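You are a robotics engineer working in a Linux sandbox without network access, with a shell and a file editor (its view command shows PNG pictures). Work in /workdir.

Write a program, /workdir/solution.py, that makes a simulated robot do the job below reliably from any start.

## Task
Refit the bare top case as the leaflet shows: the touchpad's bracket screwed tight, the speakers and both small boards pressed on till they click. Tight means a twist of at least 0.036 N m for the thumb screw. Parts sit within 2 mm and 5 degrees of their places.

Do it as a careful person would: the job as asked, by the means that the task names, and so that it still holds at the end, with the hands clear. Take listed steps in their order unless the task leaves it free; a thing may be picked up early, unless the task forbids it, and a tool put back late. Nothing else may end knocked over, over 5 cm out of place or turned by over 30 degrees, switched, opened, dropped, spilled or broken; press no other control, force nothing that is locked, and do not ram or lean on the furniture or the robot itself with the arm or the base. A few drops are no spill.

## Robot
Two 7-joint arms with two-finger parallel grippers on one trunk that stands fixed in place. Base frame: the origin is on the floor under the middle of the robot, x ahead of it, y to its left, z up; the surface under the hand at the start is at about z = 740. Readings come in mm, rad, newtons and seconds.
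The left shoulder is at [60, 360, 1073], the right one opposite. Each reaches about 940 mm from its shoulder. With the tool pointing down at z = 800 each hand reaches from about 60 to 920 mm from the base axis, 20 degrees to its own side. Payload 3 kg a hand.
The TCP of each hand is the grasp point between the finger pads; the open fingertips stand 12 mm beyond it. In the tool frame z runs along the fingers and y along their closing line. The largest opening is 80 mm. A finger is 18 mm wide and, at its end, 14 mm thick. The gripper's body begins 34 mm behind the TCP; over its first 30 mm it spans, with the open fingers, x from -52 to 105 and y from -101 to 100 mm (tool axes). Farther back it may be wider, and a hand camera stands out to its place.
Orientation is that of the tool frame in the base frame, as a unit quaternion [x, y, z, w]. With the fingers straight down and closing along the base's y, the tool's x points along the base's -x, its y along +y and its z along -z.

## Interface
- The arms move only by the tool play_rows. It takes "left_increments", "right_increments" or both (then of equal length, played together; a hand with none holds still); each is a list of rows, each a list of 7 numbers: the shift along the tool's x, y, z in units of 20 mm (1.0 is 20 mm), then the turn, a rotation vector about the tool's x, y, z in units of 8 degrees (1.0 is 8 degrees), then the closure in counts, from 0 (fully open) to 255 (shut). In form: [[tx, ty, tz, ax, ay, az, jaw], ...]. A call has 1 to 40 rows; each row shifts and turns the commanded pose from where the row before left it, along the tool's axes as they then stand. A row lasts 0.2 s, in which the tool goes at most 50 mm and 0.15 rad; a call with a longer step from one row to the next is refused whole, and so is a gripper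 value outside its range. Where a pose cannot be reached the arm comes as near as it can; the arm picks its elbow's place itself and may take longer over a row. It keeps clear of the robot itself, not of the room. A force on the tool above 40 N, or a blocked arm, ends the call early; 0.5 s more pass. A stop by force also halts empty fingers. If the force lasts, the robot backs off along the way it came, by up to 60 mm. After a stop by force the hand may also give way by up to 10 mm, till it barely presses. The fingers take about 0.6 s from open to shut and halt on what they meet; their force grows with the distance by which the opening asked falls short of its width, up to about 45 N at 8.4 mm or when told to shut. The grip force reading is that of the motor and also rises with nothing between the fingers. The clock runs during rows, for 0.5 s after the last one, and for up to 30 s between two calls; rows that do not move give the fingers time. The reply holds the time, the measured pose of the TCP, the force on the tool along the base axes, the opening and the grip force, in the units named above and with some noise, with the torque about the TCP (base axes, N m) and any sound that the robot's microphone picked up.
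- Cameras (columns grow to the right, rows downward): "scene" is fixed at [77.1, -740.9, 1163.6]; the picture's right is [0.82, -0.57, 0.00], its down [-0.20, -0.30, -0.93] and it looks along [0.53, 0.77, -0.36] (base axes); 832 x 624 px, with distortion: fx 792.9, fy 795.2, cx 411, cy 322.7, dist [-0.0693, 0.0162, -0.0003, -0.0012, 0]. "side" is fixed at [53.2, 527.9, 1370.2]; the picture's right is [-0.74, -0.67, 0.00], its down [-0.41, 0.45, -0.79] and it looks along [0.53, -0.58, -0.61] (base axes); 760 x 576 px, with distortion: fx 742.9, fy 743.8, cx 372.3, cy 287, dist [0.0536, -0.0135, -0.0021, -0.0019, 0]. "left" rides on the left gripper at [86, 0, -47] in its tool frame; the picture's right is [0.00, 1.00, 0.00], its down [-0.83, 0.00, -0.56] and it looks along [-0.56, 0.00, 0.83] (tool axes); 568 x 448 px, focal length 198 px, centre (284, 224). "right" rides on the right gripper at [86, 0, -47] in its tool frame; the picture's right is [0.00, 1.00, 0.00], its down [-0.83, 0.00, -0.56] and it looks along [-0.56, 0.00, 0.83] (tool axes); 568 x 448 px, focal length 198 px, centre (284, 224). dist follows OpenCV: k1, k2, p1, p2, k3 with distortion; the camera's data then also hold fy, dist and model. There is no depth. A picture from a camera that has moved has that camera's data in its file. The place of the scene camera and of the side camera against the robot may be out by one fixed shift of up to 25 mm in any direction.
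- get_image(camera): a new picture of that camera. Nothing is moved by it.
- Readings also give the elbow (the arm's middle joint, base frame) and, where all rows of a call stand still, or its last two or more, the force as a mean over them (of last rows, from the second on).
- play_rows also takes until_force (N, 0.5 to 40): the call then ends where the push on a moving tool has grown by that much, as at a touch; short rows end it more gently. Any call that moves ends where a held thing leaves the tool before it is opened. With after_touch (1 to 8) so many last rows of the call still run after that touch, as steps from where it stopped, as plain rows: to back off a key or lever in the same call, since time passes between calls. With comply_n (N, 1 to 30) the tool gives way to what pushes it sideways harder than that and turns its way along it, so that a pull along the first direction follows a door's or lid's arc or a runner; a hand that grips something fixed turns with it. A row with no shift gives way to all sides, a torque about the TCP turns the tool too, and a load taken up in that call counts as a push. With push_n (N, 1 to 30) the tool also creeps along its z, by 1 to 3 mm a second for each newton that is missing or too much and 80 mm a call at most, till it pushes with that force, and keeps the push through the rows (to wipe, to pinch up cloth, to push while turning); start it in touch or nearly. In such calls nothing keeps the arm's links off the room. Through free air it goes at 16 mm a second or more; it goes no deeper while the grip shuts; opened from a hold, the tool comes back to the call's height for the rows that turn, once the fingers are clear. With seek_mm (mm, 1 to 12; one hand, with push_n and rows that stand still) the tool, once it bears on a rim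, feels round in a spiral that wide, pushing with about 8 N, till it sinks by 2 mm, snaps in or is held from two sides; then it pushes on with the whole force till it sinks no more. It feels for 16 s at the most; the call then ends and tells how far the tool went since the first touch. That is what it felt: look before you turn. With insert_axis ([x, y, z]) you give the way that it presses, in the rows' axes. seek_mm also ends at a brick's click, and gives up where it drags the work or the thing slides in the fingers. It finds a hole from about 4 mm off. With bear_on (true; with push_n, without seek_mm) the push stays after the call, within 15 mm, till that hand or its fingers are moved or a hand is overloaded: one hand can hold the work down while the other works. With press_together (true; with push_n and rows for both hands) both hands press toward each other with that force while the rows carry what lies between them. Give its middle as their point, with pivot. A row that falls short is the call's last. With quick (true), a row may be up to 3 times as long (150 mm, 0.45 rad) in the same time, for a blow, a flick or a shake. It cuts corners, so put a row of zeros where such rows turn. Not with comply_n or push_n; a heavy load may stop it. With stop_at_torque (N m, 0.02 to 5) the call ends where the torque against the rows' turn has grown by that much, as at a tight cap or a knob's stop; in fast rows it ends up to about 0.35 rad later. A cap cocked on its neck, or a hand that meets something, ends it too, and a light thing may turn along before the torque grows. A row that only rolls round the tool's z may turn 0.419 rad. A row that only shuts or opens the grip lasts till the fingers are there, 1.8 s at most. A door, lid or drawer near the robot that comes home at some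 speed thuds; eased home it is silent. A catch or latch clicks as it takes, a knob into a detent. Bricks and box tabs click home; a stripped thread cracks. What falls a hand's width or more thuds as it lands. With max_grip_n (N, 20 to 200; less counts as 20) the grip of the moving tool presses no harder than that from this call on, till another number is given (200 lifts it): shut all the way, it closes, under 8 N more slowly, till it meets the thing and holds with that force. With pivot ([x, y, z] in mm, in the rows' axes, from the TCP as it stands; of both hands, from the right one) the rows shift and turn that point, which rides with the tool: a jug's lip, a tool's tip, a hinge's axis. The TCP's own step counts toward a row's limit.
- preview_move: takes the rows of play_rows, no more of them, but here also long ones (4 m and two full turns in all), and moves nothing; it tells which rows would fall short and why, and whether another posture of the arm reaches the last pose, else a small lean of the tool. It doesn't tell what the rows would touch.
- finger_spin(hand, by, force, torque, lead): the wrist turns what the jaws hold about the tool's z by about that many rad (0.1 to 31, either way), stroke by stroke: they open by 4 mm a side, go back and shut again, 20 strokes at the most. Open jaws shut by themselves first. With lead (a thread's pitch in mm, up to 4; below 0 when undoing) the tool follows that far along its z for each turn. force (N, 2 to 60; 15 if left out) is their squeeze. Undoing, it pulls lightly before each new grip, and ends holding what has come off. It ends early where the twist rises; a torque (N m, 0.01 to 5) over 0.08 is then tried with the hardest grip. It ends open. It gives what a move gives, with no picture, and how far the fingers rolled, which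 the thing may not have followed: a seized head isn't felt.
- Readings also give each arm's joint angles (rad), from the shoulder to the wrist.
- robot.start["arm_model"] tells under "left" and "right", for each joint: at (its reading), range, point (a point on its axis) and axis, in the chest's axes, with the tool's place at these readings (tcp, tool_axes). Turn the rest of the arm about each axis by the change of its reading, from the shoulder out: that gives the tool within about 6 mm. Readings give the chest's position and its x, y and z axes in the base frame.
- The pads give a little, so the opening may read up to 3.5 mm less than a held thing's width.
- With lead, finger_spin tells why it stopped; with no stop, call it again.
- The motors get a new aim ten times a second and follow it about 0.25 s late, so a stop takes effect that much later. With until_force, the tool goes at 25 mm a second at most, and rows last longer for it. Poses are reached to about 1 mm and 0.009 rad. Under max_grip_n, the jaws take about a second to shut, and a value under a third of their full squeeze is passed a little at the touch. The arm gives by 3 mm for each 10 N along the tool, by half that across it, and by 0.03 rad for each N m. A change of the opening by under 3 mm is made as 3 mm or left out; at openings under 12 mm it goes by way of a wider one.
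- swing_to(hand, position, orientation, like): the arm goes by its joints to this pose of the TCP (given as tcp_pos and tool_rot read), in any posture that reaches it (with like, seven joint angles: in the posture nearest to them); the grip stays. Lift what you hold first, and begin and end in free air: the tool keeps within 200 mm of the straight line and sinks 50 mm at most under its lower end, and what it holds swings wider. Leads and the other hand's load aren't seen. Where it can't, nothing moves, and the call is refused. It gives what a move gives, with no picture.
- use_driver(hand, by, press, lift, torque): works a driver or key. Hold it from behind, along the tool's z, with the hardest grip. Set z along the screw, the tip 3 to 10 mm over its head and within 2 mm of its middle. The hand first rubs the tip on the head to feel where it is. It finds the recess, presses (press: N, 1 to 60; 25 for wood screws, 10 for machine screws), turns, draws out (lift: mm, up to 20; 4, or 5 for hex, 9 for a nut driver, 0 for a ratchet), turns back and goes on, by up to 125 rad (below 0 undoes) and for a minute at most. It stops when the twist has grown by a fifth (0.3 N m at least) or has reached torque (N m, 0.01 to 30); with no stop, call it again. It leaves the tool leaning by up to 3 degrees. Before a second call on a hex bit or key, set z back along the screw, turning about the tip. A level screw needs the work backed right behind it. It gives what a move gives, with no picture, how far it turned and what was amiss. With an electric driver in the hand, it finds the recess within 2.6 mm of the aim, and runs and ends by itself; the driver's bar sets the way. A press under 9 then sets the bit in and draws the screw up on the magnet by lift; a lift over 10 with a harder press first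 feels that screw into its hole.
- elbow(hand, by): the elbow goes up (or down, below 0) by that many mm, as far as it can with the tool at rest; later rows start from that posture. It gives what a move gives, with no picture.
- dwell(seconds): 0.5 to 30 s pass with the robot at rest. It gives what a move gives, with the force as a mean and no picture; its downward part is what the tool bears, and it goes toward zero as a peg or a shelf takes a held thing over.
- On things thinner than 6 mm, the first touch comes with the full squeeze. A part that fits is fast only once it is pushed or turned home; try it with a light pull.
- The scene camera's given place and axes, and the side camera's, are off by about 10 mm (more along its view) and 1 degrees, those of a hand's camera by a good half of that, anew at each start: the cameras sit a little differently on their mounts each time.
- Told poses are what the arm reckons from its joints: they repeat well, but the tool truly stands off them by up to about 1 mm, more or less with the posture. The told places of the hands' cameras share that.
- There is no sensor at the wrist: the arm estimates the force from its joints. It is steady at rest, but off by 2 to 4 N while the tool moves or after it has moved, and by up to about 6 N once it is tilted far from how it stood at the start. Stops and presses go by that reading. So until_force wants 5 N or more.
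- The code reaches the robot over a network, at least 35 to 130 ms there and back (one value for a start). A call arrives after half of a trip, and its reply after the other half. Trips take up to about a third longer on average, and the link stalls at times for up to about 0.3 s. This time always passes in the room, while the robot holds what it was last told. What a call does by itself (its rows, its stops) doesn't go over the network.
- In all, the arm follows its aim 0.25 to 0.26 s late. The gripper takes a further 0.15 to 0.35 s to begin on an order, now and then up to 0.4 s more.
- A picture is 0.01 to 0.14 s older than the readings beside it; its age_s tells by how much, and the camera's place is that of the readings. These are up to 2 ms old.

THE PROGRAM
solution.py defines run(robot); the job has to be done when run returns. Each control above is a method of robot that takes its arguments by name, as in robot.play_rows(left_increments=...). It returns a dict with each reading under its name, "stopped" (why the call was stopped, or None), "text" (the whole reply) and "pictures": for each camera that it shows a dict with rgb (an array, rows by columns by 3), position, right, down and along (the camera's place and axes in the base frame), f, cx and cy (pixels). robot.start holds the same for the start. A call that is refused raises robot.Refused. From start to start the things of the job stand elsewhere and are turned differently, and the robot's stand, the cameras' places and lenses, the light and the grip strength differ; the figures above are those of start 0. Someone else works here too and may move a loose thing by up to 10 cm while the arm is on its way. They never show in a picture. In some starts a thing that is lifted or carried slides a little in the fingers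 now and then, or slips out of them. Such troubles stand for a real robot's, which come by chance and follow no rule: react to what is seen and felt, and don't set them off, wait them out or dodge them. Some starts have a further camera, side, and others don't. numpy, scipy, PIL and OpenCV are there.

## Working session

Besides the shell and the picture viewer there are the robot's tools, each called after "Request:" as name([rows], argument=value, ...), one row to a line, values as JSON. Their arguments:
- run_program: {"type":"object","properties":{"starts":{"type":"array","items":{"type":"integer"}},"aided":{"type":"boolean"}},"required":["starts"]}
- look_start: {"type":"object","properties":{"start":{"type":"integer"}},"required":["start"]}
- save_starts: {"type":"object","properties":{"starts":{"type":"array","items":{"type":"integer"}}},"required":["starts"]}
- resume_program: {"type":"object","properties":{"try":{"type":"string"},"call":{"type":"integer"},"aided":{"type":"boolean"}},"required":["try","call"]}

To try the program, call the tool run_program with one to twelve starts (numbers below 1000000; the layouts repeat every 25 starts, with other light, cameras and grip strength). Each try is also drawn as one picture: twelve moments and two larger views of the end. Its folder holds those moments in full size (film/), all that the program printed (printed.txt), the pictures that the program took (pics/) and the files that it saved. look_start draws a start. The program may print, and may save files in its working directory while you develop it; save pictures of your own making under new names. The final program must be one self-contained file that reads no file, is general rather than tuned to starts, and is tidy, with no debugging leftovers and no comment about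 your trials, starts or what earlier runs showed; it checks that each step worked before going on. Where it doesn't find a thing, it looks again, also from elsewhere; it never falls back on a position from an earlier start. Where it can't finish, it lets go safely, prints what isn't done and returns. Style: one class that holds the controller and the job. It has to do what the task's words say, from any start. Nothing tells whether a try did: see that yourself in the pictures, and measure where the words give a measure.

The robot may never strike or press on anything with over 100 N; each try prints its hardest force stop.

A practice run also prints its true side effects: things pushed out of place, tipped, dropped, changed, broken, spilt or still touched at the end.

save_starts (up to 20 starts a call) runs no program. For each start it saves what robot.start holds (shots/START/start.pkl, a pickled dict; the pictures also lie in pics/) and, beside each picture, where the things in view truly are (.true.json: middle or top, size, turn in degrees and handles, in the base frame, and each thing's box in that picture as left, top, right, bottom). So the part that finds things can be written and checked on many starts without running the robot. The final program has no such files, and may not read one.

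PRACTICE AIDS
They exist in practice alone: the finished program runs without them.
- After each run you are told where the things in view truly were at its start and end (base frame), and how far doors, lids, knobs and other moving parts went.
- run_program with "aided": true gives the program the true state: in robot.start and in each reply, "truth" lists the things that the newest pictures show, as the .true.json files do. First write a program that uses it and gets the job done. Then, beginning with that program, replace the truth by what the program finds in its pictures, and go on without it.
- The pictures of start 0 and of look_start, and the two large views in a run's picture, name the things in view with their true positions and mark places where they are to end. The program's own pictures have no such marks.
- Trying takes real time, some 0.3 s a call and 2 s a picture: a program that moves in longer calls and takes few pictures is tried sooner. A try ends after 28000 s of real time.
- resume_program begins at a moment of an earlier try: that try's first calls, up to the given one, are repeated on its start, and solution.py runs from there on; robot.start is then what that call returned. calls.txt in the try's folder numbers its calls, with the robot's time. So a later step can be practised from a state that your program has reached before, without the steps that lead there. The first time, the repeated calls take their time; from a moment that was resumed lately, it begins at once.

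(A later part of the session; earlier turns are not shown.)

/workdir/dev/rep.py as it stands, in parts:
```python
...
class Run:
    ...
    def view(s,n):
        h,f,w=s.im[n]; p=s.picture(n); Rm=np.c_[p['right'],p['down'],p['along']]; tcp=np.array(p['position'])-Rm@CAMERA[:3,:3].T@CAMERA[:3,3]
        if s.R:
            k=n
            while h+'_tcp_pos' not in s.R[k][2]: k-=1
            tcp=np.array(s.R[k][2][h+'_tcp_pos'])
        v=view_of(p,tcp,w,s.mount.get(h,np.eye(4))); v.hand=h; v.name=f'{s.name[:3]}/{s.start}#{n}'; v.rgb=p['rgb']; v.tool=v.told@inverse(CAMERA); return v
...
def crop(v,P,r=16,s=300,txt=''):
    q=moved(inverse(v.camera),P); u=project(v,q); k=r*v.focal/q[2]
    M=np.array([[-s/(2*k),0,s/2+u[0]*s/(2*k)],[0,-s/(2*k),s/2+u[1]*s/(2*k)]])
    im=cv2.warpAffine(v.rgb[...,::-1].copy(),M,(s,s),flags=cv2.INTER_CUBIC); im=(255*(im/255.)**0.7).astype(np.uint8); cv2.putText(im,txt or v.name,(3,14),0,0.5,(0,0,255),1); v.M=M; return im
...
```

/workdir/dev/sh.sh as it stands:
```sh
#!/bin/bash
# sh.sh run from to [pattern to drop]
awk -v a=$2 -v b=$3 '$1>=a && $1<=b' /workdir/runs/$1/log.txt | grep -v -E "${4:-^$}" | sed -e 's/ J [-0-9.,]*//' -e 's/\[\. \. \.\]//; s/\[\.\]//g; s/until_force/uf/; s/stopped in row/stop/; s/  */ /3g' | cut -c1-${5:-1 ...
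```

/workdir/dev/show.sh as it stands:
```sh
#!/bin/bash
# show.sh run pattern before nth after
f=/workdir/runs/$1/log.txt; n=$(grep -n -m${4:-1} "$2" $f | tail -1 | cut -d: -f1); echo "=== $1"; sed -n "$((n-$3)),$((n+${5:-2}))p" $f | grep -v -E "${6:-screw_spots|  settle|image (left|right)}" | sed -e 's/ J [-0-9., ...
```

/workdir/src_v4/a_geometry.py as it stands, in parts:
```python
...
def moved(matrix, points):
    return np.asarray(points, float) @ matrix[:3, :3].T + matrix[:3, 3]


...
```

```bash
cd /workdir && cat runs/021_start240/printed.txt; grep -n -E "survey|screw_spots|examine|slipped|recognise ->" runs/021_start240/log.txt | awk -F: '{ $1=""; print}' | awk '$1>700 && $1<1600' | cut -c1-190 | sed 's/  */ /g' | head -90
```

```text
thumb screw 4: it has slipped out of the fingers
thumb screw 4: it is not where it was seen
thumb screw 4: no screw is in sight
The top case is refitted.
t 1956.0 cpu 289
 706.4 examine screw<-73.6 -340.0 2.5 y0.1 t0.0>
 721.6 recognise -> <-75.4 -341.0 2.9 y-0.0 t0.0> 
 850.3 examine screw<-100.5 -380.8 3.2 y-0.1 t0.0>
 860.1 recognise -> <-100.9 -380.6 2.9 y-0.1 t0.0> 
 873.7 line_up !! RuntimeError('it has slipped out of the fingers')
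 873.7 fasten !! RuntimeError('it has slipped out of the fingers')
 873.7 examine screw<-75.2 -119.1 -0.0 y15.3 t0.0>
 882.0 screw_spots [. . .] [4] 3 screw<-75.2 -119.1 -0.0 y15.3 t0.0> -> [[717.4 100.13 758.71] [717.4 104.63 758.71] [717.4 98.63 758.71]] 
 882.0 examine !! RuntimeError('it is not where it was seen')
 882.0 examine screw<13.5 147.3 1.4 y-0.1 t0.0>
 898.4 screw_spots [. . .] [4] 3 screw<13.4 148.1 1.0 y0.1 t0.0> -> [[658.81 179.08 762.68] [661.81 179.08 762.68] [660.31 179.08 762.68]] 
 898.4 examine !! RuntimeError('it is not where it was seen')
 898.4 examine screw<64.7 -189.3 0.9 y0.1 t0.0>
 914.6 screw_spots [. . .] [4] 3 screw<64.2 -190.3 1.4 y-0.1 t0.0> -> [[693.31 59.08 762.24] [715.81 50.08 758.71] [ 786.31 -183.92 753.71]] 
 914.6 examine !! RuntimeError('it is not where it was seen')
 914.6 examine screw<-96.0 124.9 1.4 y-0.1 t0.0>
 932.0 screw_spots [. . .] [4] 3 screw<-96.1 125.5 0.9 y0.1 t0.0> -> [[687.31 179.08 762.68] [652.81 179.08 762.68] [660.31 336.58 754.15]] 
 932.0 examine !! RuntimeError('it is not where it was seen')
 932.0 examine screw<-136.8 317.5 0.9 y0.1 t0.0>
 947.2 screw_spots [. . .] [4] 3 screw<-136.8 317.5 0.9 y0.1 t0.0> -> [[660.31 408.58 754.15] [481.81 401.08 746.15] [489.31 519.58 746.15]] 
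 947.2 recognise -> <-240.5 404.9 -6.4 y-179.9 t46.0> 
 961.5 screw_spots [. . .] [4] 3 screw<-240.5 404.9 -6.4 y-179.9 t46.0> -> [[517.68 395.64 746.15] [517.68 499.14 746.15] [517.68 443.64 746.15]] (2s)
 961.5 examine !! RuntimeError('it is not where it was seen')
 961.5 examine screw<-95.9 -123.5 0.9 y0.1 t0.0>
 977.6 screw_spots [. . .] [4] 3 screw<-95.9 -123.5 0.9 y0.1 t0.0> -> [[ 705.31 -101.42 754.15] [702.31 -87.92 754.15] [663.31 125.08 762.68]] 
 977.6 examine !! RuntimeError('it is not where it was seen')
 977.6 examine screw<73.7 -145.8 1.0 y0.1 t0.0>
 998.4 screw_spots [. . .] [4] 3 screw<73.2 -146.8 1.4 y-0.1 t0.0> -> [[739.81 27.58 758.71] [741.31 27.58 758.71] [739.81 29.08 758.71]] 
 998.4 examine !! RuntimeError('it is not where it was seen')
 998.4 survey 
 1065.0 screw_spots [22] [ 474.32 944.32 -312.28 551.72] 10 -> [10] (12s)
 1065.0 examine screw<74.0 148.5 1.5 y-0.0 t0.0>
 1108.8 screw_spots [. . .] [4] 3 screw<74.0 149.9 1.4 y0.1 t0.0> -> [[695.32 178.72 762.18] [696.82 178.72 762.18] [678.82 150.22 762.18]] (2s)
 1108.8 examine !! RuntimeError('it is not where it was seen')
 1108.8 examine screw<63.0 -303.2 1.4 y0.1 t0.0>
 1127.5 screw_spots [. . .] [4] 3 screw<61.9 -304.5 1.5 y-0.0 t0.0> -> [[714.82 -92.78 753.53] [716.32 -92.78 753.53] [ 714.82 -118.28 753.53]] 
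 1127.5 examine !! RuntimeError('it is not where it was seen')
 1127.5 examine screw<-141.9 211.5 1.5 y-0.0 t0.0>
 1143.9 screw_spots [. . .] [4] 3 screw<-142.1 212.4 1.3 y0.1 t0.0> -> [[659.32 334.72 753.64] [659.32 333.22 753.64] [659.32 331.72 753.64]] 
 1143.9 examine !! RuntimeError('it is not where it was seen')
 1143.9 examine screw<-207.0 384.7 -6.7 y0.1 t0.0>
 1157.2 screw_spots [. . .] [4] 3 screw<-207.0 384.7 -6.7 y0.1 t0.0> -> [[585.82 400.72 753.64] [588.82 436.72 753.64] [516.82 501.22 745.64]] (3s)
 1157.2 examine !! RuntimeError('it is not where it was seen')
 1157.2 examine screw<-139.1 186.9 1.3 y0.1 t0.0>
 1172.0 screw_spots [. . .] [4] 3 screw<-139.1 186.9 1.3 y0.1 t0.0> -> [[650.32 181.72 758.14] [660.82 396.22 753.64] [660.82 334.72 753.64]] 
 1172.0 examine !! RuntimeError('it is not where it was seen')
 1172.0 examine screw<-140.8 315.9 1.3 y0.1 t0.0>
 1184.5 screw_spots [. . .] [4] 3 screw<-140.8 315.9 1.3 y0.1 t0.0> -> [[660.82 405.22 753.64] [660.82 349.72 753.64] [483.82 381.22 745.64]] 
 1184.5 examine !! RuntimeError('it is not where it was seen')
 1184.5 examine screw<-193.3 -390.7 -6.7 y0.1 t0.0>
 1204.2 screw_spots [. . .] [4] 3 screw<-194.6 -391.4 -6.5 y-0.0 t0.0> -> [[ 641.32 -203.78 753.53] [ 518.32 -161.78 745.53] [ 606.82 -271.28 745.53]] (3s)
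 1204.2 examine !! RuntimeError('it is not where it was seen')
 1204.2 examine screw<-131.6 -391.5 -6.5 y-0.0 t0.0>
 1219.2 screw_spots [. . .] [4] 3 screw<-131.6 -391.5 -6.5 y-0.0 t0.0> -> [[ 702.82 -188.78 753.53] [ 702.82 -202.28 753.53] [ 662.32 -331.28 745.53]] (3s)
 1219.2 recognise -> <-15.6 -311.5 2.3 y-0.1 t46.0> 
 1234.0 screw_spots [. . .] [4] 3 screw<-15.6 -311.5 2.3 y-0.1 t46.0> -> [[ 611.84 -320.26 745.53] [ 710.84 -117.76 753.53] [703.34 -89.26 753.53]] 
 1234.0 examine !! RuntimeError('it is not where it was seen')
 1234.0 examine screw<-94.1 -391.5 -6.5 y-0.0 t0.0>
 1246.2 screw_spots [. . .] [4] 3 screw<-94.1 -391.5 -6.5 y-0.0 t0.0> -> [[ 701.32 -206.78 753.53] [ 705.82 -271.28 745.53] [ 701.32 -176.78 753.53]] (2s)
 1246.2 examine !! RuntimeError('it is not where it was seen')
 1246.2 examine screw<-206.6 -341.9 -6.5 y-0.0 t0.0>
 1259.5 screw_spots [. . .] [4] 3 screw<-206.6 -341.9 -6.5 y-0.0 t0.0> -> [[ 641.32 -206.78 753.53] [ 639.82 -206.78 753.53] [ 641.32 -205.28 753.53]] (2s)
 1259.5 examine !! RuntimeError('it is not where it was seen')
 1275.6 survey 
 1334.7 screw_spots [22] [ 474.47 944.47 -312.47 551.53] 10 -> [10] (15s)
 1334.7 examine screw<-28.0 -22.5 10.0 y0.0 t0.0>
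 1376.3 screw_spots [. . .] [4] 3 screw<-28.0 -22.5 10.0 y0.0 t0.0> -> [[659.47 168.03 762.38] [653.47 181.53 758.37] [720.97 142.53 758.87]] (2s)
 1376.3 examine !! RuntimeError('it is not where it was seen')
 1376.3 examine screw<-28.0 21.0 10.0 y0.0 t0.0>
 1395.4 screw_spots [. . .] [4] 3 screw<-27.9 21.5 10.1 y0.2 t0.0> -> [[692.47 72.03 762.33] [780.97 147.03 758.79] [783.97 109.53 758.79]] (2s)
 1395.4 examine !! RuntimeError('it is not where it was seen')
 1395.4 examine screw<-129.2 322.7 1.5 y0.2 t0.0>
 1408.7 screw_spots [. . .] [4] 3 screw<-129.2 322.7 1.5 y0.2 t0.0> -> [[660.97 408.03 753.79] [480.97 403.53 745.79] [483.97 529.53 745.79]] 
 1408.7 examine !! RuntimeError('it is not where it was seen')
 1408.7 examine screw<-60.9 16.9 10.1 y0.2 t0.0>
 1421.9 screw_spots [. . .] [4] 3 screw<-60.9 16.9 10.1 y0.2 t0.0> -> [[774.97 208.53 758.79] [627.97 235.53 753.79] [779.47 72.03 758.79]] (4s)
 1421.9 examine !! RuntimeError('it is not where it was seen')
 1421.9 examine screw<111.2 -365.1 1.7 y0.2 t0.0>
 1441.8 screw_spots [. . .] [4] 3 screw<110.1 -366.0 1.5 y0.0 t0.0> -> [[ 722.47 -118.47 753.87] [ 882.97 -326.97 745.87] [ 864.97 -326.97 745.87]] 
 1441.8 examine !! RuntimeError('it is not where it was seen')
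 1441.8 examine screw<-140.6 286.4 1.5 y0.0 t0.0>
 1461.0 screw_spots [. . .] [4] 3 screw<-141.1 286.7 1.5 y0.2 t0.0> -> [[659.47 406.53 753.79] [660.97 406.53 753.79] [659.47 403.53 753.79]] 
 1461.0 examine !! RuntimeError('it is not where it was seen')
 1461.0 examine screw<-18.2 -208.0 1.6 y0.2 t0.0>
 1476.5 screw_spots [. . .] [4] 3 screw<-18.2 -208.0 1.6 y0.2 t0.0> -> [[806.47 -1.47 758.79] [ 710.47 -160.47 753.79] [722.47 1.53 758.79]] 
 1476.5 examine !! RuntimeError('it is not where it was seen')
 1476.5 examine screw<-22.5 -293.5 1.6 y0.2 t0.0>
 1494.4 screw_spots [. . .] [4] 3 screw<-23.4 -294.0 1.5 y0.0 t0.0> -> [[635.47 -44.97 753.87] [ 713.47 -116.97 753.87] [ 608.47 -145.47 753.87]] 
 1494.4 examine !! RuntimeError('it is not where it was seen')
 1494.4 examine screw<-206.4 -171.1 -6.5 y0.0 t0.0>
```

```bash
cd /workdir && cat dev/rep.py; dev/sh.sh 021_start240 873 883 'xx' 150;  grep -n "recognise ->" runs/021_start240/log.txt | awk '$2>1490 && $2<1560' | cut -c1-120; grep -E "image" runs/021_start240/log.txt | awk '$1>=998 && $1<=1066 || $1>=1275 && $1<=1335 {printf "%s%s ", $2, substr($4,1,1)}'
```

```text
"""replay a recorded run; hook(n, job) is called before call n"""
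from lib import *
import re
def record(run):
    out=[]
    if not os.path.exists(f'/workdir/runs/{run}/rec.pkl'): return out
    f=open(f'/workdir/runs/{run}/rec.pkl','rb')
    while True:
        try: out.append(pickle.load(f))
        except Exception: break
    return out
def toldof(r,h): return pose(r[h+'_tcp_pos'],Rotation.from_quat(r[h+'_tool_rot']).as_matrix())
class Run:
    def __init__(s,run):
        s.R=record(run); s.name=run; s.start=int(run.split('start')[1]); s.mount={}; s.case=None; s.dir=d=f'/workdir/runs/{run}/'
        pngs=sorted([f for f in os.listdir(d+'pics') if f.endswith('.png') and not f.startswith('000_')],key=lambda f:int(f.split('_')[0])); s.im={}; w={'l':80,'r':80}
        s.lines=open(d+'log.txt').read().split('\n')
        for l in s.lines:
            if m:=re.search(r'#(\d+) ([lr]) .* w ([\d.]+) F',l): w[m[2]]=float(m[3])
            if m:=re.search(r'#(\d+) image (\w+)',l): f=pngs[len(s.im)]; assert m[2] in f; s.im[int(m[1])]=(m[2],d+'pics/'+f,w[m[2][0]])
        fn=d+'cal.pkl'
        if os.path.exists(fn): s.mount,s.case=pickle.load(open(fn,'rb'))
        else:
            mount={}; C=[]
            for h in SIDE:
                m,c,sup=calibrate([s.view(i) for i in s.im if i>2 and s.im[i][0]==h][:5],casec(s.start)); mount[h]=m; C.append(c)
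            s.mount,s.case=mount,dict(zip(SIDE,C)); pickle.dump((s.mount,s.case),open(fn,'wb'))
    def picture(s,n):
        h,f,w=s.im[n]; p=dict(s.R[n][2]['pictures'][h]) if s.R else json.load(open(f[:-3]+'json')); p['rgb']=cv2.imread(f)[...,::-1].copy(); return p
    def view(s,n):
        h,f,w=s.im[n]; p=s.picture(n); Rm=np.c_[p['right'],p['down'],p['along']]; tcp=np.array(p['position'])-Rm@CAMERA[:3,:3].T@CAMERA[:3,3]
        if s.R:
            k=n
            while h+'_tcp_pos' not in s.R[k][2]: k-=1
            tcp=np.array(s.R[k][2][h+'_tcp_pos'])
        v=view_of(p,tcp,w,s.mount.get(h,np.eye(4))); v.hand=h; v.name=f'{s.name[:3]}/{s.start}#{n}'; v.rgb=p['rgb']; v.tool=v.told@inverse(CAMERA); return v
    def truth(s,n,name='thumb screw'):
        t=s.R and s.R[n][2].get('truth') or []; t=t['things'] if isinstance(t,dict) else t
        return [x for x in t if x['name']==name]
def crop(v,P,r=16,s=300,txt=''):
    q=moved(inverse(v.camera),P); u=project(v,q); k=r*v.focal/q[2]
    M=np.array([[-s/(2*k),0,s/2+u[0]*s/(2*k)],[0,-s/(2*k),s/2+u[1]*s/(2*k)]])
    im=cv2.warpAffine(v.rgb[...,::-1].copy(),M,(s,s),flags=cv2.INTER_CUBIC); im=(255*(im/255.)**0.7).astype(np.uint8); cv2.putText(im,txt or v.name,(3,14),0,0.5,(0,0,255),1); v.M=M; return im
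def draw(im,v,form,T,col=(0,255,255)):
    P,u,n=visible(v,form,inverse(v.camera)@T)
    for q in u@v.M[:,:2].T+v.M[:,2]: cv2.circle(im,(int(round(q[0])),int(round(q[1]))),1,col,-1)
    return im
 873.7   line_up !! RuntimeError('it has slipped out of the fingers')
 873.7  fasten !! RuntimeError('it has slipped out of the fingers')
 873.7  fasten <-68.2 -54.5 10.5 y0.0 t0.0>
 873.7   make_room screw<-75.2 -119.1 -0.0 y15.3 t0.0> <-68.2 -54.5 10.5 y0.0 t0.0>
 873.7   examine screw<-75.2 -119.1 -0.0 y15.3 t0.0>
 873.7    #425 r 3 <-33.2 -104.2 39.7 y20.0 t0.2> w 79.4 F [1.2, 0.3, 0.0] 
 875.0    #426 image right
 875.0    #427 r 18 <-109.3 -90.3 40.0 y139.9 t0.1> w 79.4 F [1.5, -0.7, 0.0] 
 879.3    #428 image right
 879.3    #429 r 10 <-83.5 -163.1 40.0 y79.8 t0.2> w 79.4 F [2.0, -0.4, -0.9] 
 882.0    #430 image right
 882.0    recognise screw<-75.2 -119.1 -0.0 y15.3 t0.0>
 882.0     fit_screw [649.4 0.63 752.21] [. bracket<-50.1 0.2 2.9 y0.0 t0.1>] -> [<-80.2 -123.1 6.2 y-60.1 t46.0> 0.09] 
 882.0     screw_spots [4] 3 screw<-75.2 -119.1 -0.0 y15.3 t0.0> -> [[717.4 100.13 758.71] [717.4 104.63 758.71] [717.4 98.63 758.71]] 
 882.0     fit_screw [717.4 100.13 758.71] [. bracket<-50.1 0.2 2.9 y0.0 t0.1>] -> [<-9.0 -25.0 5.9 y-86.8 t90.0> 0.43] 
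 882.0     fit_screw [717.4 104.63 758.71] [. bracket<-50.1 0.2 2.9 y0.0 t0.1>] -> [<-8.4 -21.1 5.0 y85.6 t90.0> 0.41] 
 882.0     fit_screw [717.4 98.63 758.71] [. bracket<-50.1 0.2 2.9 y0.0 t0.1>] -> [<-8.9 -25.6 5.8 y88.4 t90.0> 0.41] 
 882.0   examine !! RuntimeError('it is not where it was seen')
 882.0  fasten !! RuntimeError('it is not where it was seen')
 882.0  fasten <-68.2 -54.5 10.5 y0.0 t0.0>
 882.0   examine screw<13.5 147.3 1.4 y-0.1 t0.0>
 882.0    #431 r 15 <-375.8 -619.3 237.7 y10.1 t0.3> w 79.4 F [1.8, 0.5, -0.5] 
#476r #479l #481l #483l #485l #487l #489l #491l #493l #495l #497l #499l #502r #504r #506r #508r #510r #512r #514r #516r #518r #520r #522r #598l #600l #602l #604l #606l #608l #610l #612l #614l #616l #618l #621r #623r #625r #627r #629r #631r #633r #635r #637r #639r #641r 
```

```bash
cd /workdir && cat dev/lib.py | head -40; grep -n "recognise ->" runs/021_start240/log.txt | tail -12 | cut -c1-120; cat > dev/t41.py <<'E'
from rep import *
R=Run('021_start240'); P=moved(R.case['right'],(-87,-154,1.5))
ims=[crop(R.view(n),P,30,300) for n in (426,428,430,502,504,506,508,510,512,514,516,520)]
cv2.imwrite('/workdir/pics/t41.png',np.vstack([np.hstack(ims[i:i+4]) for i in (0,4,8)]))
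E
cd dev && python t41.py
```

```text
import pickle,glob,json,sys,time,os
for f in ('a_geometry','b_shapes','c_models','d_vision','e_grips','f_class'): exec(open(f'/workdir/src/{f}.py').read())
np.set_printoptions(suppress=True,linewidth=200,precision=2)
def load(f,mount=np.eye(4)):
    d=pickle.load(open(f,'rb')); h=list(d['pictures'])[0]; p=d['pictures'][h]
    v=view_of(p,d['told'][:3,3],d['width'],d.get('mount',mount)); v.hand=h; v.name=f.split('/')[-1][:-4]; v.rgb=p['rgb']; v.truth=d.get('truth'); return v
def things(s):
    L={}
    for f in sorted(glob.glob(f'/workdir/shots/{s%25}/pics/*.true.json')):
        for x in json.load(open(f))['things']: L[x['name'],tuple(x['centre'])]=x
    return list(L.values())
def casec(s):
    b=[x for x in things(s) if x['name']=='steel bracket'][0]['centre']; return level(b[0]+45,b[1]-250,752.)
def overlay(v,form,T,s=4,m=12,blockers=(),txt=''):
    P,u,n=visible(v,form,inverse(v.camera)@T,blockers)
    if len(u)<3: return np.zeros((0,0,3),np.uint8)
    a=np.clip(u.min(0)-m,0,[567,447]).astype(int); b=np.clip(u.max(0)+m,0,[567,447]).astype(int)
    if s<0: s=max(1,min(8,int(-s/max(b-a))))
    im=cv2.resize(v.rgb[a[1]:b[1],a[0]:b[0],::-1],None,fx=s,fy=s,interpolation=cv2.INTER_CUBIC)
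    for q in u-a: cv2.circle(im,(int(round((q[0]+.5)*s-.5)),int(round((q[1]+.5)*s-.5))),1,(0,255,255),-1)
    im=im[::-1,::-1].copy(); cv2.putText(im,txt or v.name,(3,14),0,0.5,(0,0,255),1); return im
def tile(ims,out='/workdir/pics/a.png',W=1990):
    rows=[];cur=[];w=0
    for i in ims:
        if i.size==0: continue
        i=i[:,:W]
        if w+i.shape[1]>W: rows.append(cur);cur=[];w=0
        cur.append(i);w+=i.shape[1]
    rows.append(cur); R=[]
    for r in rows:
        H=max(i.shape[0] for i in r); x=np.hstack([cv2.copyMakeBorder(i,0,H-i.shape[0],0,0,0) for i in r]); R.append(cv2.copyMakeBorder(x,0,2,0,W-x.shape[1],0))
    cv2.imwrite(out,np.vstack(R))
1472:1559.7    recognise -> <-72.7 -169.1 1.4 y-96.4 t46.0> 
1510:1594.7    recognise -> <-174.9 -119.4 2.9 y0.0 t0.0> 
1608:1735.5    recognise -> <-135.4 300.5 4.4 y-5.9 t0.0> 
1667:1771.3    recognise -> <-68.9 104.7 0.4 y0.0 t0.0> 
1686:1777.5    recognise -> <-135.5 200.1 4.3 y8.2 t0.0> 
1746:1813.3    recognise -> <-69.0 -105.7 0.3 y-0.0 t0.0> 
1764:1823.9    recognise -> <-10.4 -214.2 3.7 y0.1 t0.0> 
1824:1858.0    recognise -> <-31.0 105.1 1.7 y-0.0 t0.0> 
1843:1869.6    recognise -> <-9.9 -304.8 3.8 y0.1 t0.0> 
1902:1906.2    recognise -> <-31.3 -104.7 1.8 y-0.0 t0.0> 
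1922:1919.2    recognise -> <-105.0 -275.3 3.6 y2.1 t0.0> 
1978:1951.2    recognise -> <45.5 -0.4 1.4 y0.3 t0.0> 
```

View /workdir/pics/t41.png

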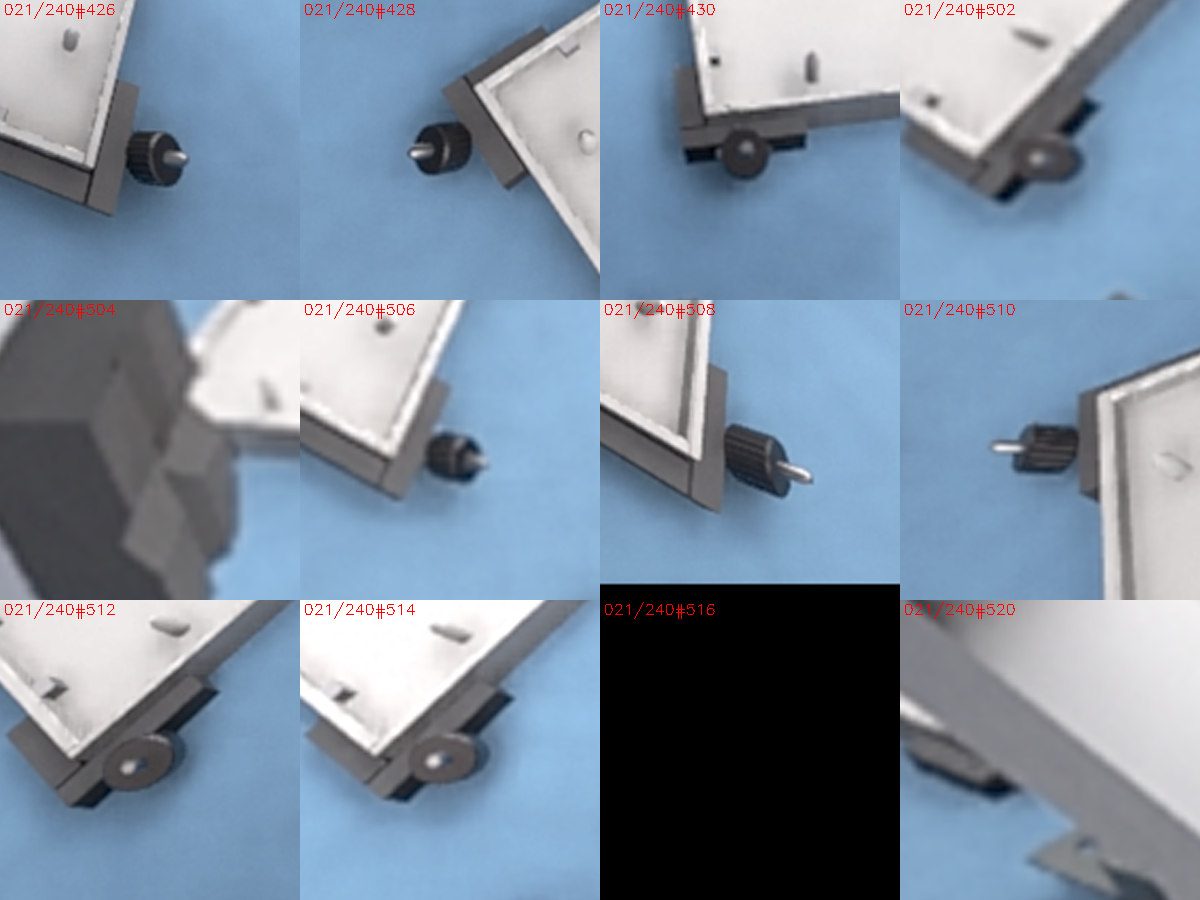

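```bash
cd /workdir && dev/sh.sh 021_start240 1494 1575 'image|#|fit CASE' 170 | cut -c1-175 | head -50
```

```text
1494.4    recognise screw<-23.4 -294.0 1.5 y0.0 t0.0>
1494.4     fit_screw  [ 700.97 -174.47 753.87] [. bracket<-50.1 0.2 2.9 y0.0 t0.1>] -> [<-17.5 -292.3 1.0 y0.2 t46.0> 0.34] 
1494.4     screw_spots  [4] 3 screw<-23.4 -294.0 1.5 y0.0 t0.0> -> [[635.47 -44.97 753.87] [ 713.47 -116.97 753.87] [ 608.47 -145.47 753.87]] 
1494.4     fit_screw  [635.47 -44.97 753.87] [. bracket<-50.1 0.2 2.9 y0.0 t0.1>] -> [<-92.7 -158.9 0.5 y-72.4 t90.0> 0.49] 
1494.4     fit_screw  [ 713.47 -116.97 753.87] [. bracket<-50.1 0.2 2.9 y0.0 t0.1>] -> [<-11.3 -236.7 0.8 y85.0 t46.1> 0.42] 
1494.4     fit_screw  [ 608.47 -145.47 753.87] [. bracket<-50.1 0.2 2.9 y0.0 t0.1>] -> [<-119.0 -266.1 0.9 y-0.0 t46.0> 0.50] 
1494.4   examine !! RuntimeError('it is not where it was seen')
1494.4   examine screw<-206.4 -171.1 -6.5 y0.0 t0.0>
1506.6    recognise screw<-206.4 -171.1 -6.5 y0.0 t0.0>
1506.6     fit_screw  [517.97 -51.47 745.87] [. bracket<-50.1 0.2 2.9 y0.0 t0.1>] -> [<-201.3 -174.0 0.1 y179.5 t90.0> 0.20] 
1506.6     screw_spots  [4] 3 screw<-206.4 -171.1 -6.5 y0.0 t0.0> -> [[630.97 -35.97 753.87] [629.47 -35.97 753.87] [629.47 -38.97 753.87]] 
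1506.6     fit_screw  [630.97 -35.97 753.87] [. bracket<-50.1 0.2 2.9 y0.0 t0.1>] -> [<-89.3 -155.2 2.5 y-143.7 t46.0> 0.84] 
1506.6     fit_screw  [629.47 -35.97 753.87] [. bracket<-50.1 0.2 2.9 y0.0 t0.1>] -> [<-89.5 -155.3 2.7 y-143.6 t46.0> 0.83] 
1506.6     fit_screw  [629.47 -38.97 753.87] [. bracket<-50.1 0.2 2.9 y0.0 t0.1>] -> [<-89.5 -155.3 2.7 y-143.6 t46.0> 0.82] 
1506.6    recognise -> <-89.3 -155.2 2.5 y-143.7 t46.0> 
1519.1    recognise screw<-89.3 -155.2 2.5 y-143.7 t46.0>
1519.1     fit_screw  [635.11 -35.61 754.89] [. bracket<-50.1 0.2 2.9 y0.0 t0.1>] -> [<-87.4 -154.4 0.9 y-96.0 t46.0> 0.89] 
1519.1    recognise -> <-87.4 -154.4 0.9 y-96.0 t46.0> 
1519.1   make_room screw<-87.4 -154.4 0.9 y-96.0 t46.0> <-68.2 -54.5 10.5 y0.0 t0.0>
1519.1   examine screw<-87.4 -154.4 0.9 y-96.0 t46.0>
1528.1    recognise screw<-87.4 -154.4 0.9 y-96.0 t46.0>
1528.1     fit_screw  [637. -34.82 753.26] [. bracket<-50.1 0.2 2.9 y0.0 t0.1>] -> [<-87.4 -154.5 1.4 y-95.3 t46.0> 0.83] 
1528.1    recognise -> <-87.4 -154.5 1.4 y-95.3 t46.0> 
1528.1   set_aside screw<-87.4 -154.5 1.4 y-95.3 t46.0>
1528.1    plan screw<-87.4 -154.5 1.4 y-95.3 t46.0> [70] [72] -> None 
1528.1    plan screw<-87.4 -154.5 1.4 y-95.3 t46.0> [840] [72] -> None 
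1528.1    sweep screw<-87.4 -154.5 1.4 y-95.3 t46.0>
1539.8     come_down right <-110.3 -145.6 16.2 y45.0 t0.0>
1539.8      settle right <-110.3 -145.6 26.2 y45.0 t0.0>
1551.2  fasten -> False 
1551.2  fasten <-68.2 -54.5 10.5 y0.0 t0.0>
1551.2   make_room screw<-61.9 -179.9 1.4 y-95.3 t46.0> <-68.2 -54.5 10.5 y0.0 t0.0>
1551.2   examine screw<-61.9 -179.9 1.4 y-95.3 t46.0>
1559.7    recognise screw<-61.9 -179.9 1.4 y-95.3 t46.0>
1559.7     fit_screw  [662.5 -60.36 753.77] [. bracket<-50.1 0.2 2.9 y0.0 t0.1>] -> [<-67.3 -177.9 1.8 y-132.2 t46.0> 0.16] 
1559.7     screw_spots  [4] 3 screw<-61.9 -179.9 1.4 y-95.3 t46.0> -> [[651. -50.86 753.87] [652.5 -50.86 753.87] [651. -49.36 753.87]] (2s)
1559.7     fit_screw  [651. -50.86 753.87] [. bracket<-50.1 0.2 2.9 y0.0 t0.1>] -> [<-72.7 -169.1 1.4 y-96.4 t46.0> 0.94] 
1559.7     fit_screw  [652.5 -50.86 753.87] [. bracket<-50.1 0.2 2.9 y0.0 t0.1>] -> [<-72.7 -169.1 1.4 y-96.3 t46.0> 0.94] 
1559.7     fit_screw  [651. -49.36 753.87] [. bracket<-50.1 0.2 2.9 y0.0 t0.1>] -> [<-72.7 -169.1 1.4 y-96.4 t46.0> 0.94] 
1559.7    recognise -> <-72.7 -169.1 1.4 y-96.4 t46.0> 
1559.7   set_aside screw<-72.7 -169.1 1.4 y-96.4 t46.0>
1559.7    plan screw<-72.7 -169.1 1.4 y-96.4 t46.0> [70] [72] -> plan(right c10.1 w9.6 <-175.0 -120.0 3.2 y0.0 t0.0>) 
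1559.7    take screw<-72.7 -169.1 1.4 y-96.4 t46.0> plan(right c10.1 w9.6 <-175.0 -120.0 3.2 y0.0 t0.0>)
1565.8     confirm screw<-72.7 -169.1 1.4 y-96.4 t46.0> .
1565.8      fit screw <-72.7 -169.1 1.4 y-96.4 t46.0> [4] [1. 1. 1. 2.26 0.14 0.1 ] [4] [10] -> [<-72.8 -169.1 1.3 y-96.5 t46.0> 0.59] 
1565.8      fit screw <-72.8 -169.1 1.3 y-96.5 t46.0> [6] [1.50 1.50] [10] -> [<-72.9 -169.1 1.2 y-96.5 t46.0> 0.61] 
1565.8     come_down right <-73.3 -172.0 10.2 y83.2 t0.8>
1565.8      settle right <-73.3 -172.0 20.2 y83.2 t0.8>
1571.3    lift right
1573.7    set_down <-175.0 -120.0 3.2 y0.0 t0.0>
```

```bash
cd /workdir && cat runs/021_start249/printed.txt; grep -n -E "!!" runs/021_start249/log.txt | grep -v -E "examine|take|line_up|set_down|put_down" | cut -c1-120; dev/show.sh 021_start249 'cannot get at' 30 1 30 'screw_spots|  settle|image (left|right)|fit CASE|#' | cut -c1-150
```

```text
thumb screw 4: the fingers cannot get at the screw
power button board: it has slipped out of the fingers
power button board: it is not where it was seen
power button board: the part is not in sight
The top case is refitted.
t 1676.1 cpu 223
804: 882.7    sweep !! RuntimeError('the fingers cannot get at the screw')
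805: 882.7   set_aside !! RuntimeError('the fingers cannot get at the screw')
806: 882.7  fasten !! RuntimeError('the fingers cannot get at the screw')
1339:1344.5   lower_onto !! RuntimeError('it has slipped out of the fingers')
1340:1344.5  install !! RuntimeError('it has slipped out of the fingers')
1361:1358.0  install !! RuntimeError('it is not where it was seen')
1427:1423.8  install !! RuntimeError('the part is not in sight')
=== 021_start249
 834.5    find_part speaker [22] [ 324.64 794.64 -512.43 351.57] 750.85 [6] -> [<-134.5 200.4 4.3 y7.5 t0.1> 0.74] (4s)
 834.5    find_part port [22] [ 324.64 794.64 -512.43 351.57] 750.85 [7] -> [<-10.4 -304.2 3.9 y-0.2 t0.1> 0.78] (5s)
 834.5    find_part bar [22] [ 324.64 794.64 -512.43 351.57] 750.85 [8] -> [<-105.9 -274.0 3.7 y2.0 t0.2> 0.78] (6s)
 834.5    find_part power [22] [ 324.64 794.64 -512.43 351.57] 750.85 [9] -> [<-10.3 -213.8 4.3 y0.0 t0.1> 0.85] (4s)
 834.5   examine screw<-86.6 -35.8 5.8 y-0.1 t0.1>
 873.6    recognise screw<-86.6 -35.8 5.8 y-0.1 t0.1>
 873.6     fit_screw [. . .] [ 488.14 -116.43 756.85] [. bracket<-50.1 -0.3 3.1 y-0.1 t0.1>] -> [<-86.0 -36.1 4.7 y33.0 t89.9> 0.78] 
 873.6    recognise -> <-86.0 -36.1 4.7 y33.0 t89.9> 
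 873.6   make_room screw<-86.0 -36.1 4.7 y33.0 t89.9> <-68.2 -54.5 10.5 y0.0 t0.0>
 873.6   examine screw<-86.0 -36.1 4.7 y33.0 t89.9>
 882.7    recognise screw<-86.0 -36.1 4.7 y33.0 t89.9>
 882.7     fit_screw [. . .] [ 488.71 -116.68 755.78] [. bracket<-50.1 -0.3 3.1 y-0.1 t0.1>] -> [<-86.1 -36.4 5.1 y33.2 t89.9> 0.82] 
 882.7    recognise -> <-86.1 -36.4 5.1 y33.2 t89.9> 
 882.7   set_aside screw<-86.1 -36.4 5.1 y33.2 t89.9>
 882.7    plan screw<-86.1 -36.4 5.1 y33.2 t89.9> [.] -> None 
 882.7    plan screw<-86.1 -36.4 5.1 y33.2 t89.9> [504] [72] -> None 
 882.7    sweep screw<-86.1 -36.4 5.1 y33.2 t89.9>
 882.7    sweep !! RuntimeError('the fingers cannot get at the screw')
 882.7   set_aside !! RuntimeError('the fingers cannot get at the screw')
 882.7  fasten !! RuntimeError('the fingers cannot get at the screw')
 882.7  fasten <-68.2 -54.5 10.5 y0.0 t0.0>
 882.7   make_room screw<-86.1 -36.4 5.1 y33.2 t89.9> <-68.2 -54.5 10.5 y0.0 t0.0>
 882.7   examine screw<-86.1 -36.4 5.1 y33.2 t89.9>
 896.6    recognise screw<-86.1 -36.4 5.1 y33.2 t89.9>
 896.6     fit_screw [. . .] [ 488.6 -116.95 756.16] [. bracket<-50.1 -0.3 3.1 y-0.1 t0.1>] -> [<-86.0 -36.4 5.3 y33.9 t89.9> 0.83] 
 896.6    recognise -> <-86.0 -36.4 5.3 y33.9 t89.9> 
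 896.6   set_aside screw<-86.0 -36.4 5.3 y33.9 t89.9>
 896.6    plan screw<-86.0 -36.4 5.3 y33.9 t89.9> [.] -> None 
 896.6    plan screw<-86.0 -36.4 5.3 y33.9 t89.9> [504] [72] -> plan(right c23.8 w9.6 <-175.0 90.0 0.4 y0.0 t90.0>) 
 896.6    take screw<-86.0 -36.4 5.3 y33.9 t89.9> plan(right c23.8 w9.6 <-175.0 90.0 0.4 y0.0 t90.0>)
 900.7     confirm screw<-86.0 -36.4 5.3 y33.9 t89.9> .
 900.7      fit screw <-86.0 -36.4 5.3 y33.9 t89.9> [4] [1. 1. 1. 3.1 0.1 0.1] [4] [10] -> [<-85.8 -36.4 5.3 y32.4 t89.9> 0.69] 
 900.7      fit screw <-85.8 -36.4 5.3 y32.4 t89.9> [.] [6] [1.50 1.50] [10] -> [<-85.6 -36.4 5.2 y32.4 t89.9> 0.60] 
 900.7     come_down right <-87.5 -36.5 16.7 y-177.7 t46.1>
```

```bash
cd /workdir && dev/sh.sh 021_start249 1325 1560 'image|#|fit CASE|settle|refit_case|fit LEAF' 170 | cut -c1-165 | head -60; grep -E "image" runs/021_start249/log.txt | awk '$1>=1330 && $1<=1500 {printf "%s%s ", $2, substr($4,1,1)}'
```

```text
1332.5    recognise power<-10.6 -213.1 4.2 y-0.1 t0.1>
1332.5     fit_part power <-10.6 -213.1 4.2 y-0.1 t0.1> [. .] [10] -> [<-10.8 -213.4 3.9 y-0.3 t0.1> 0.83] 
1332.5    recognise -> <-10.8 -213.4 3.9 y-0.3 t0.1> 
1332.5   sits power<-10.8 -213.4 3.9 y-0.3 t0.1> <-31.1 105.0 2.0 y0.0 t0.0>
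1332.5   sits -> False 
1332.5   plan power<-10.8 -213.4 3.9 y-0.3 t0.1> [20] [[<-30.2 105.5 3.2 y-0.4 t0.1> 0]] -> plan(right c1.0 w12 <-30.2 105.5 3.2 y-0.4 t0.1>) 
1332.5   take power<-10.8 -213.4 3.9 y-0.3 t0.1> plan(right c1.0 w12 <-30.2 105.5 3.2 y-0.4 t0.1>)
1335.2    confirm power<-10.8 -213.4 3.9 y-0.3 t0.1> .
1335.2     fit power <-10.8 -213.4 3.9 y-0.3 t0.1> [6] [4] [10] -> [<-10.8 -213.4 3.8 y-0.2 t0.1> 0.82] 
1335.2     fit power <-10.8 -213.4 3.8 y-0.2 t0.1> [6] [1.50 1.50] [10] -> [<-10.9 -213.4 3.7 y-0.2 t0.1> 0.84] 
1335.2    come_down right <-10.8 -208.9 19.3 y89.8 t0.1>
1340.7   lift right
1343.2   lower_onto <-31.1 105.0 2.0 y0.0 t0.0>
1343.2    line_up <-31.1 105.0 2.0 y0.0 t0.0>
1344.5    line_up !! RuntimeError('it has slipped out of the fingers')
1344.5   lower_onto !! RuntimeError('it has slipped out of the fingers')
1344.5  install !! RuntimeError('it has slipped out of the fingers')
1344.5  install power <-31.1 105.0 2.0 y0.0 t0.0>
1344.5   make_room power<-18.8 -97.8 -0.2 y-0.4 t0.1> <-31.1 105.0 2.0 y0.0 t0.0>
1344.5   plan power<-18.8 -97.8 -0.2 y-0.4 t0.1> [20] [[<-31.1 105.0 2.0 y0.0 t0.0> 0]] -> plan(right c5.0 w12 <-31.1 105.0 2.0 y0.0 t0.0>) 
1344.5   examine power<-18.8 -97.8 -0.2 y-0.4 t0.1> right
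1350.3    recognise power<-18.8 -97.8 -0.2 y-0.4 t0.1>
1350.3     fit_part power <-18.8 -97.8 -0.2 y-0.4 t0.1> [. .] [10] -> [<-18.4 -98.7 0.8 y179.9 t0.1> 0.21] 
1350.3     find_part power [. .] [4] 750.89 [10] -> [<6.1 32.8 4.2 y179.7 t0.1> 0.60] 
1350.3    recognise -> <6.1 32.8 4.2 y179.7 t0.1> 
1358.0    recognise power<6.1 32.8 4.2 y179.7 t0.1>
1358.0     fit_part power <6.1 32.8 4.2 y179.7 t0.1> [. .] [10] -> [<8.0 33.1 -0.2 y-0.2 t0.1> 0.29] 
1358.0     find_part power [. .] [4] 750.89 [10] -> [<7.2 -42.9 2.2 y179.7 t0.1> 0.47] 
1358.0   examine !! RuntimeError('it is not where it was seen')
1358.0  install !! RuntimeError('it is not where it was seen')
1358.0  install power <-31.1 105.0 2.0 y0.0 t0.0>
1358.0   survey 
1423.8    find_leaflet [22]
1423.8    find_part port [22] [ 324.13 794.13 -512.81 351.19] 750.19 [8] -> [<-10.3 -304.3 4.2 y-0.0 t0.1> 0.86] (7s)
1423.8    find_part bar [22] [ 324.13 794.13 -512.81 351.19] 750.19 [9] -> [<-105.5 -274.5 4.2 y2.0 t0.1> 0.73] (8s)
1423.8    find_part power [22] [ 324.13 794.13 -512.81 351.19] 750.19 [10] -> [<-9.8 -218.0 -5.6 y177.8 t0.1> 0.33] (6s)
1423.8    screw_spots [22] [ 324.13 794.13 -512.81 351.19] 10 -> [10] (14s)
1423.8  install !! RuntimeError('the part is not in sight')
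1423.8  install power <-31.1 105.0 2.0 y0.0 t0.0>
1423.8   survey 
1517.0    find_leaflet [22]
1517.0    find_part port [22] [ 324.06 794.06 -513.05 350.95] 750.64 [8] -> [<-10.0 -304.0 3.5 y-0.0 t0.2> 0.82] (6s)
1517.0    find_part bar [22] [ 324.06 794.06 -513.05 350.95] 750.64 [9] -> [<-104.5 -274.1 3.6 y2.0 t0.1> 0.72] (8s)
1517.0    find_part power [22] [ 324.06 794.06 -513.05 350.95] 750.64 [10] -> [<-14.1 -149.4 3.4 y1.0 t13.1> 0.58] (6s)
1517.0    screw_spots [22] [ 324.06 794.06 -513.05 350.95] 10 -> [10] (15s)
1517.0   make_room power<-14.1 -149.4 3.4 y1.0 t13.1> <-31.1 105.0 2.0 y0.0 t0.0>
1517.0   plan power<-14.1 -149.4 3.4 y1.0 t13.1> [20] [[<-31.1 105.0 2.0 y0.0 t0.0> 0]] -> plan(right c2.9 w12 <-31.1 105.0 2.0 y0.0 t0.0>) 
1517.0   examine power<-14.1 -149.4 3.4 y1.0 t13.1> right
1553.5    recognise power<-14.1 -149.4 3.4 y1.0 t13.1>
1553.5     fit_part power <-14.1 -149.4 3.4 y1.0 t13.1> [. .] [10] -> [<-14.6 -148.8 2.5 y-0.4 t16.5> 0.83] 
1553.5    recognise -> <-14.6 -148.8 2.5 y-0.4 t16.5> 
1553.5   sits power<-14.6 -148.8 2.5 y-0.4 t16.5> <-31.1 105.0 2.0 y0.0 t0.0>
1553.5   sits -> False 
1553.5   plan power<-14.6 -148.8 2.5 y-0.4 t16.5> [20] [[<-31.1 105.0 2.0 y0.0 t0.0> 0]] -> plan(right c2.3 w12 <-31.1 105.0 2.0 y0.0 t0.0>) 
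1553.5   take power<-14.6 -148.8 2.5 y-0.4 t16.5> plan(right c2.3 w12 <-31.1 105.0 2.0 y0.0 t0.0>)
1555.6    confirm power<-14.6 -148.8 2.5 y-0.4 t16.5> .
1555.6     fit power <-14.6 -148.8 2.5 y-0.4 t16.5> [6] [4] [10] -> [<-14.6 -148.8 2.5 y-0.4 t16.4> 0.83] 
1555.6     fit power <-14.6 -148.8 2.5 y-0.4 t16.4> [6] [1.50 1.50] [10] -> [<-14.6 -148.7 2.5 y-0.4 t16.4> 0.84] 
1555.6    come_down right <-14.6 -149.6 19.8 y89.6 t6.4>
#638r #640r #649r #651r #653r #655r #658l #660l #662l #664l #666l #668l #670l #672l #674l #676l #678l #681r #683r #685r #687r #689r #691r #693r #695r #697r #699r #701r #704l #706l #708l #710l #712l #714l #716l #718l #720l #722l #724l #727r #729r #731r #733r 
```

```bash
cd /workdir && for f in runs/0{16,17,18,20,21}_*/printed.txt; do grep -H -v -E "^t |refitted" $f | sed 's/runs\///; s/\/printed.txt//; s/thumb screw/ts/; s/it has slipped out of the fingers/SLIP/; s/it is not where it was seen/LOST/' | awk -F: '{a[$1]=a[$1] ";" $2 ":" substr($3,1,22)} END{for(k in a) print k, a[k]}' | cut -c1-330; done
```

```text
016_start101 ;touchpad: LOST;touchpad: it does not go down o;touchpad: it does not go down o;touchpad: it does not go down o;touchpad: it does not go down o;touchpad: it does not go down o;touchpad: it does not go down o;touchpad: it does not go down o;touchpad: it does not go down o;touchpad: it does not go down o;touchpad: it 
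016_start104 ;ts 4: LOST;ts 4: the fingers cannot ge;ts 4: the fingers cannot ge;ts 4: the fingers cannot ge;ts 4: the fingers cannot ge;ts 4: the fingers cannot ge;ts 4: the fingers cannot ge;ts 4: the fingers cannot ge;ts 4: the fingers cannot ge;ts 4: the fingers cannot ge;ts 4: the fingers cannot ge;ts 4: the fingers cannot 
016_start108 ;ts 1: LOST;ts 3: LOST;ts 3: LOST;ts 3: LOST;ts 3: LOST;ts 3: LOST;ts 4: it has slid in the fi
016_start110 ;ts 1: LOST;ts 1: the fingers have met ;Not done: ts 1, thumb screw 2, 
016_start115 ;bracket: SLIP;ts 2: SLIP;ts 2: LOST;ts 2: row 1 steps farther t;ts 2: LOST;ts 2: the fingers have miss;ts 2: SLIP;ts 2: the screw has left it;ts 2: the fingers have met ;ts 2: LOST;Not done: ts 2, thumb screw 3, 
016_start116 ;ts 3: LOST;ts 4: the fingers have met ;ts 4: it has been moved;ts 4: the fingers have met 
016_start118 ;ts 3: the fingers have met ;ts 3: the fingers have met ;ts 3: the fingers have met ;ts 3: the fingers have met ;ts 3: the fingers have met ;ts 3: the fingers have met ;ts 3: the fingers have met ;ts 3: the fingers have met ;ts 3: the fingers have met ;ts 3: the fingers have met ;ts 3: the fingers have met ;ts 3: th
016_start119 ;power button board: it has been moved;power button board: the fingers have miss;power button board: it has been moved;power button board: the fingers have miss;power button board: it has been moved;power button board: the fingers have miss;power button board: it has been moved;power button board: the fingers have m
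016_start122 ;touchpad: no grip reaches the p;touchpad: no grip reaches the p;touchpad: no grip reaches the p;touchpad: no grip reaches the p;touchpad: no grip reaches the p;touchpad: no grip reaches the p;touchpad: no grip reaches the p;touchpad: no grip reaches the p;touchpad: no grip reaches the p;touchpad: no grip reaches th
016_start124 ;ts 1: it has been moved;ts 4: no screw is in sight;ts 4: LOST;ts 4: it has slid in the fi
017_start144 ;support bar: it does not go down o
017_start147 ;touchpad: no grip reaches the p;touchpad: no grip reaches the p;touchpad: no grip reaches the p;touchpad: no grip reaches the p;touchpad: no grip reaches the p;touchpad: no grip reaches the p;touchpad: no grip reaches the p;touchpad: no grip reaches the p;touchpad: no grip reaches the p;touchpad: no grip reaches th
018_start128 ;right speaker: it does not sit in it;right speaker: the case is not where;right speaker: SLIP;right speaker: the case is not where;right speaker: the right arm has not;right speaker: the case is not where;right speaker: the case is not where;right speaker: the case is not where;right speaker: the case is not where;
018_start132 ;bracket: SLIP;ts 3: SLIP;port board: SLIP
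018_start136 ;ts 4: no screw is in sight;ts 4: no screw is in sight;ts 4: LOST;ts 4: no screw is in sight;ts 4: no screw is in sight;ts 4: no screw is in sight;ts 4: no screw is in sight;ts 4: no screw is in sight;ts 4: LOST;ts 4: the left arm has not ;ts 4: the left arm has not ;ts 4: the left arm has not ;Not done: ts 4, left 
018_start139 ;ts 1: the fingers have met ;ts 1: the fingers have miss;ts 1: the fingers have miss;ts 1: the fingers have miss;ts 1: the fingers have miss;ts 1: the fingers have miss;ts 1: it does not go into i;ts 1: the left arm has not ;Not done: ts 1, thumb screw 2, 
018_start142 ;ts 4: it does not go into i
018_start146 ;ts 3: the left arm has not ;ts 3: the left arm has not 
018_start172 ;port board: SLIP
020_start201 ;touchpad: SLIP;ts 2: SLIP
020_start203 ;ts 1: SLIP;ts 2: it does not go into i;support bar: LOST
020_start204 ;right speaker: it does not sit in it;right speaker: it does not sit in it;right speaker: it does not sit in it;right speaker: it does not sit in it;right speaker: it does not sit in it;right speaker: it does not sit in it;right speaker: it does not sit in it;right speaker: it does not sit in it;right speaker: it do
020_start210 ;ts 3: it has slid in the fi;ts 3: it has slid in the fi
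020_start211 ;ts 1: the fingers have miss
020_start214 ;ts 2: it has been moved
020_start215 ;ts 1: the fingers have miss;ts 1: it has been moved;ts 1: LOST;support bar: the left arm has not 
020_start218 ;ts 3: it has been moved
020_start220 ;ts 2: it has slid in the fi
020_start223 ;touchpad: SLIP;support bar: it does not sit in it
021_start233 ;touchpad: SLIP;ts 2: SLIP;ts 4: SLIP;ts 4: SLIP
021_start235 ;ts 1: SLIP;ts 3: the fingers have miss;ts 3: LOST;ts 3: the fingers have miss;ts 3: it has been moved;support bar: SLIP
021_start240 ;ts 4: SLIP;ts 4: LOST;ts 4: no screw is in sight
021_start246 ;ts 3: SLIP
021_start247 ;ts 2: SLIP
021_start249 ;ts 4: the fingers cannot ge;power button board: SLIP;power button board: LOST;power button board: the part is not in si
```

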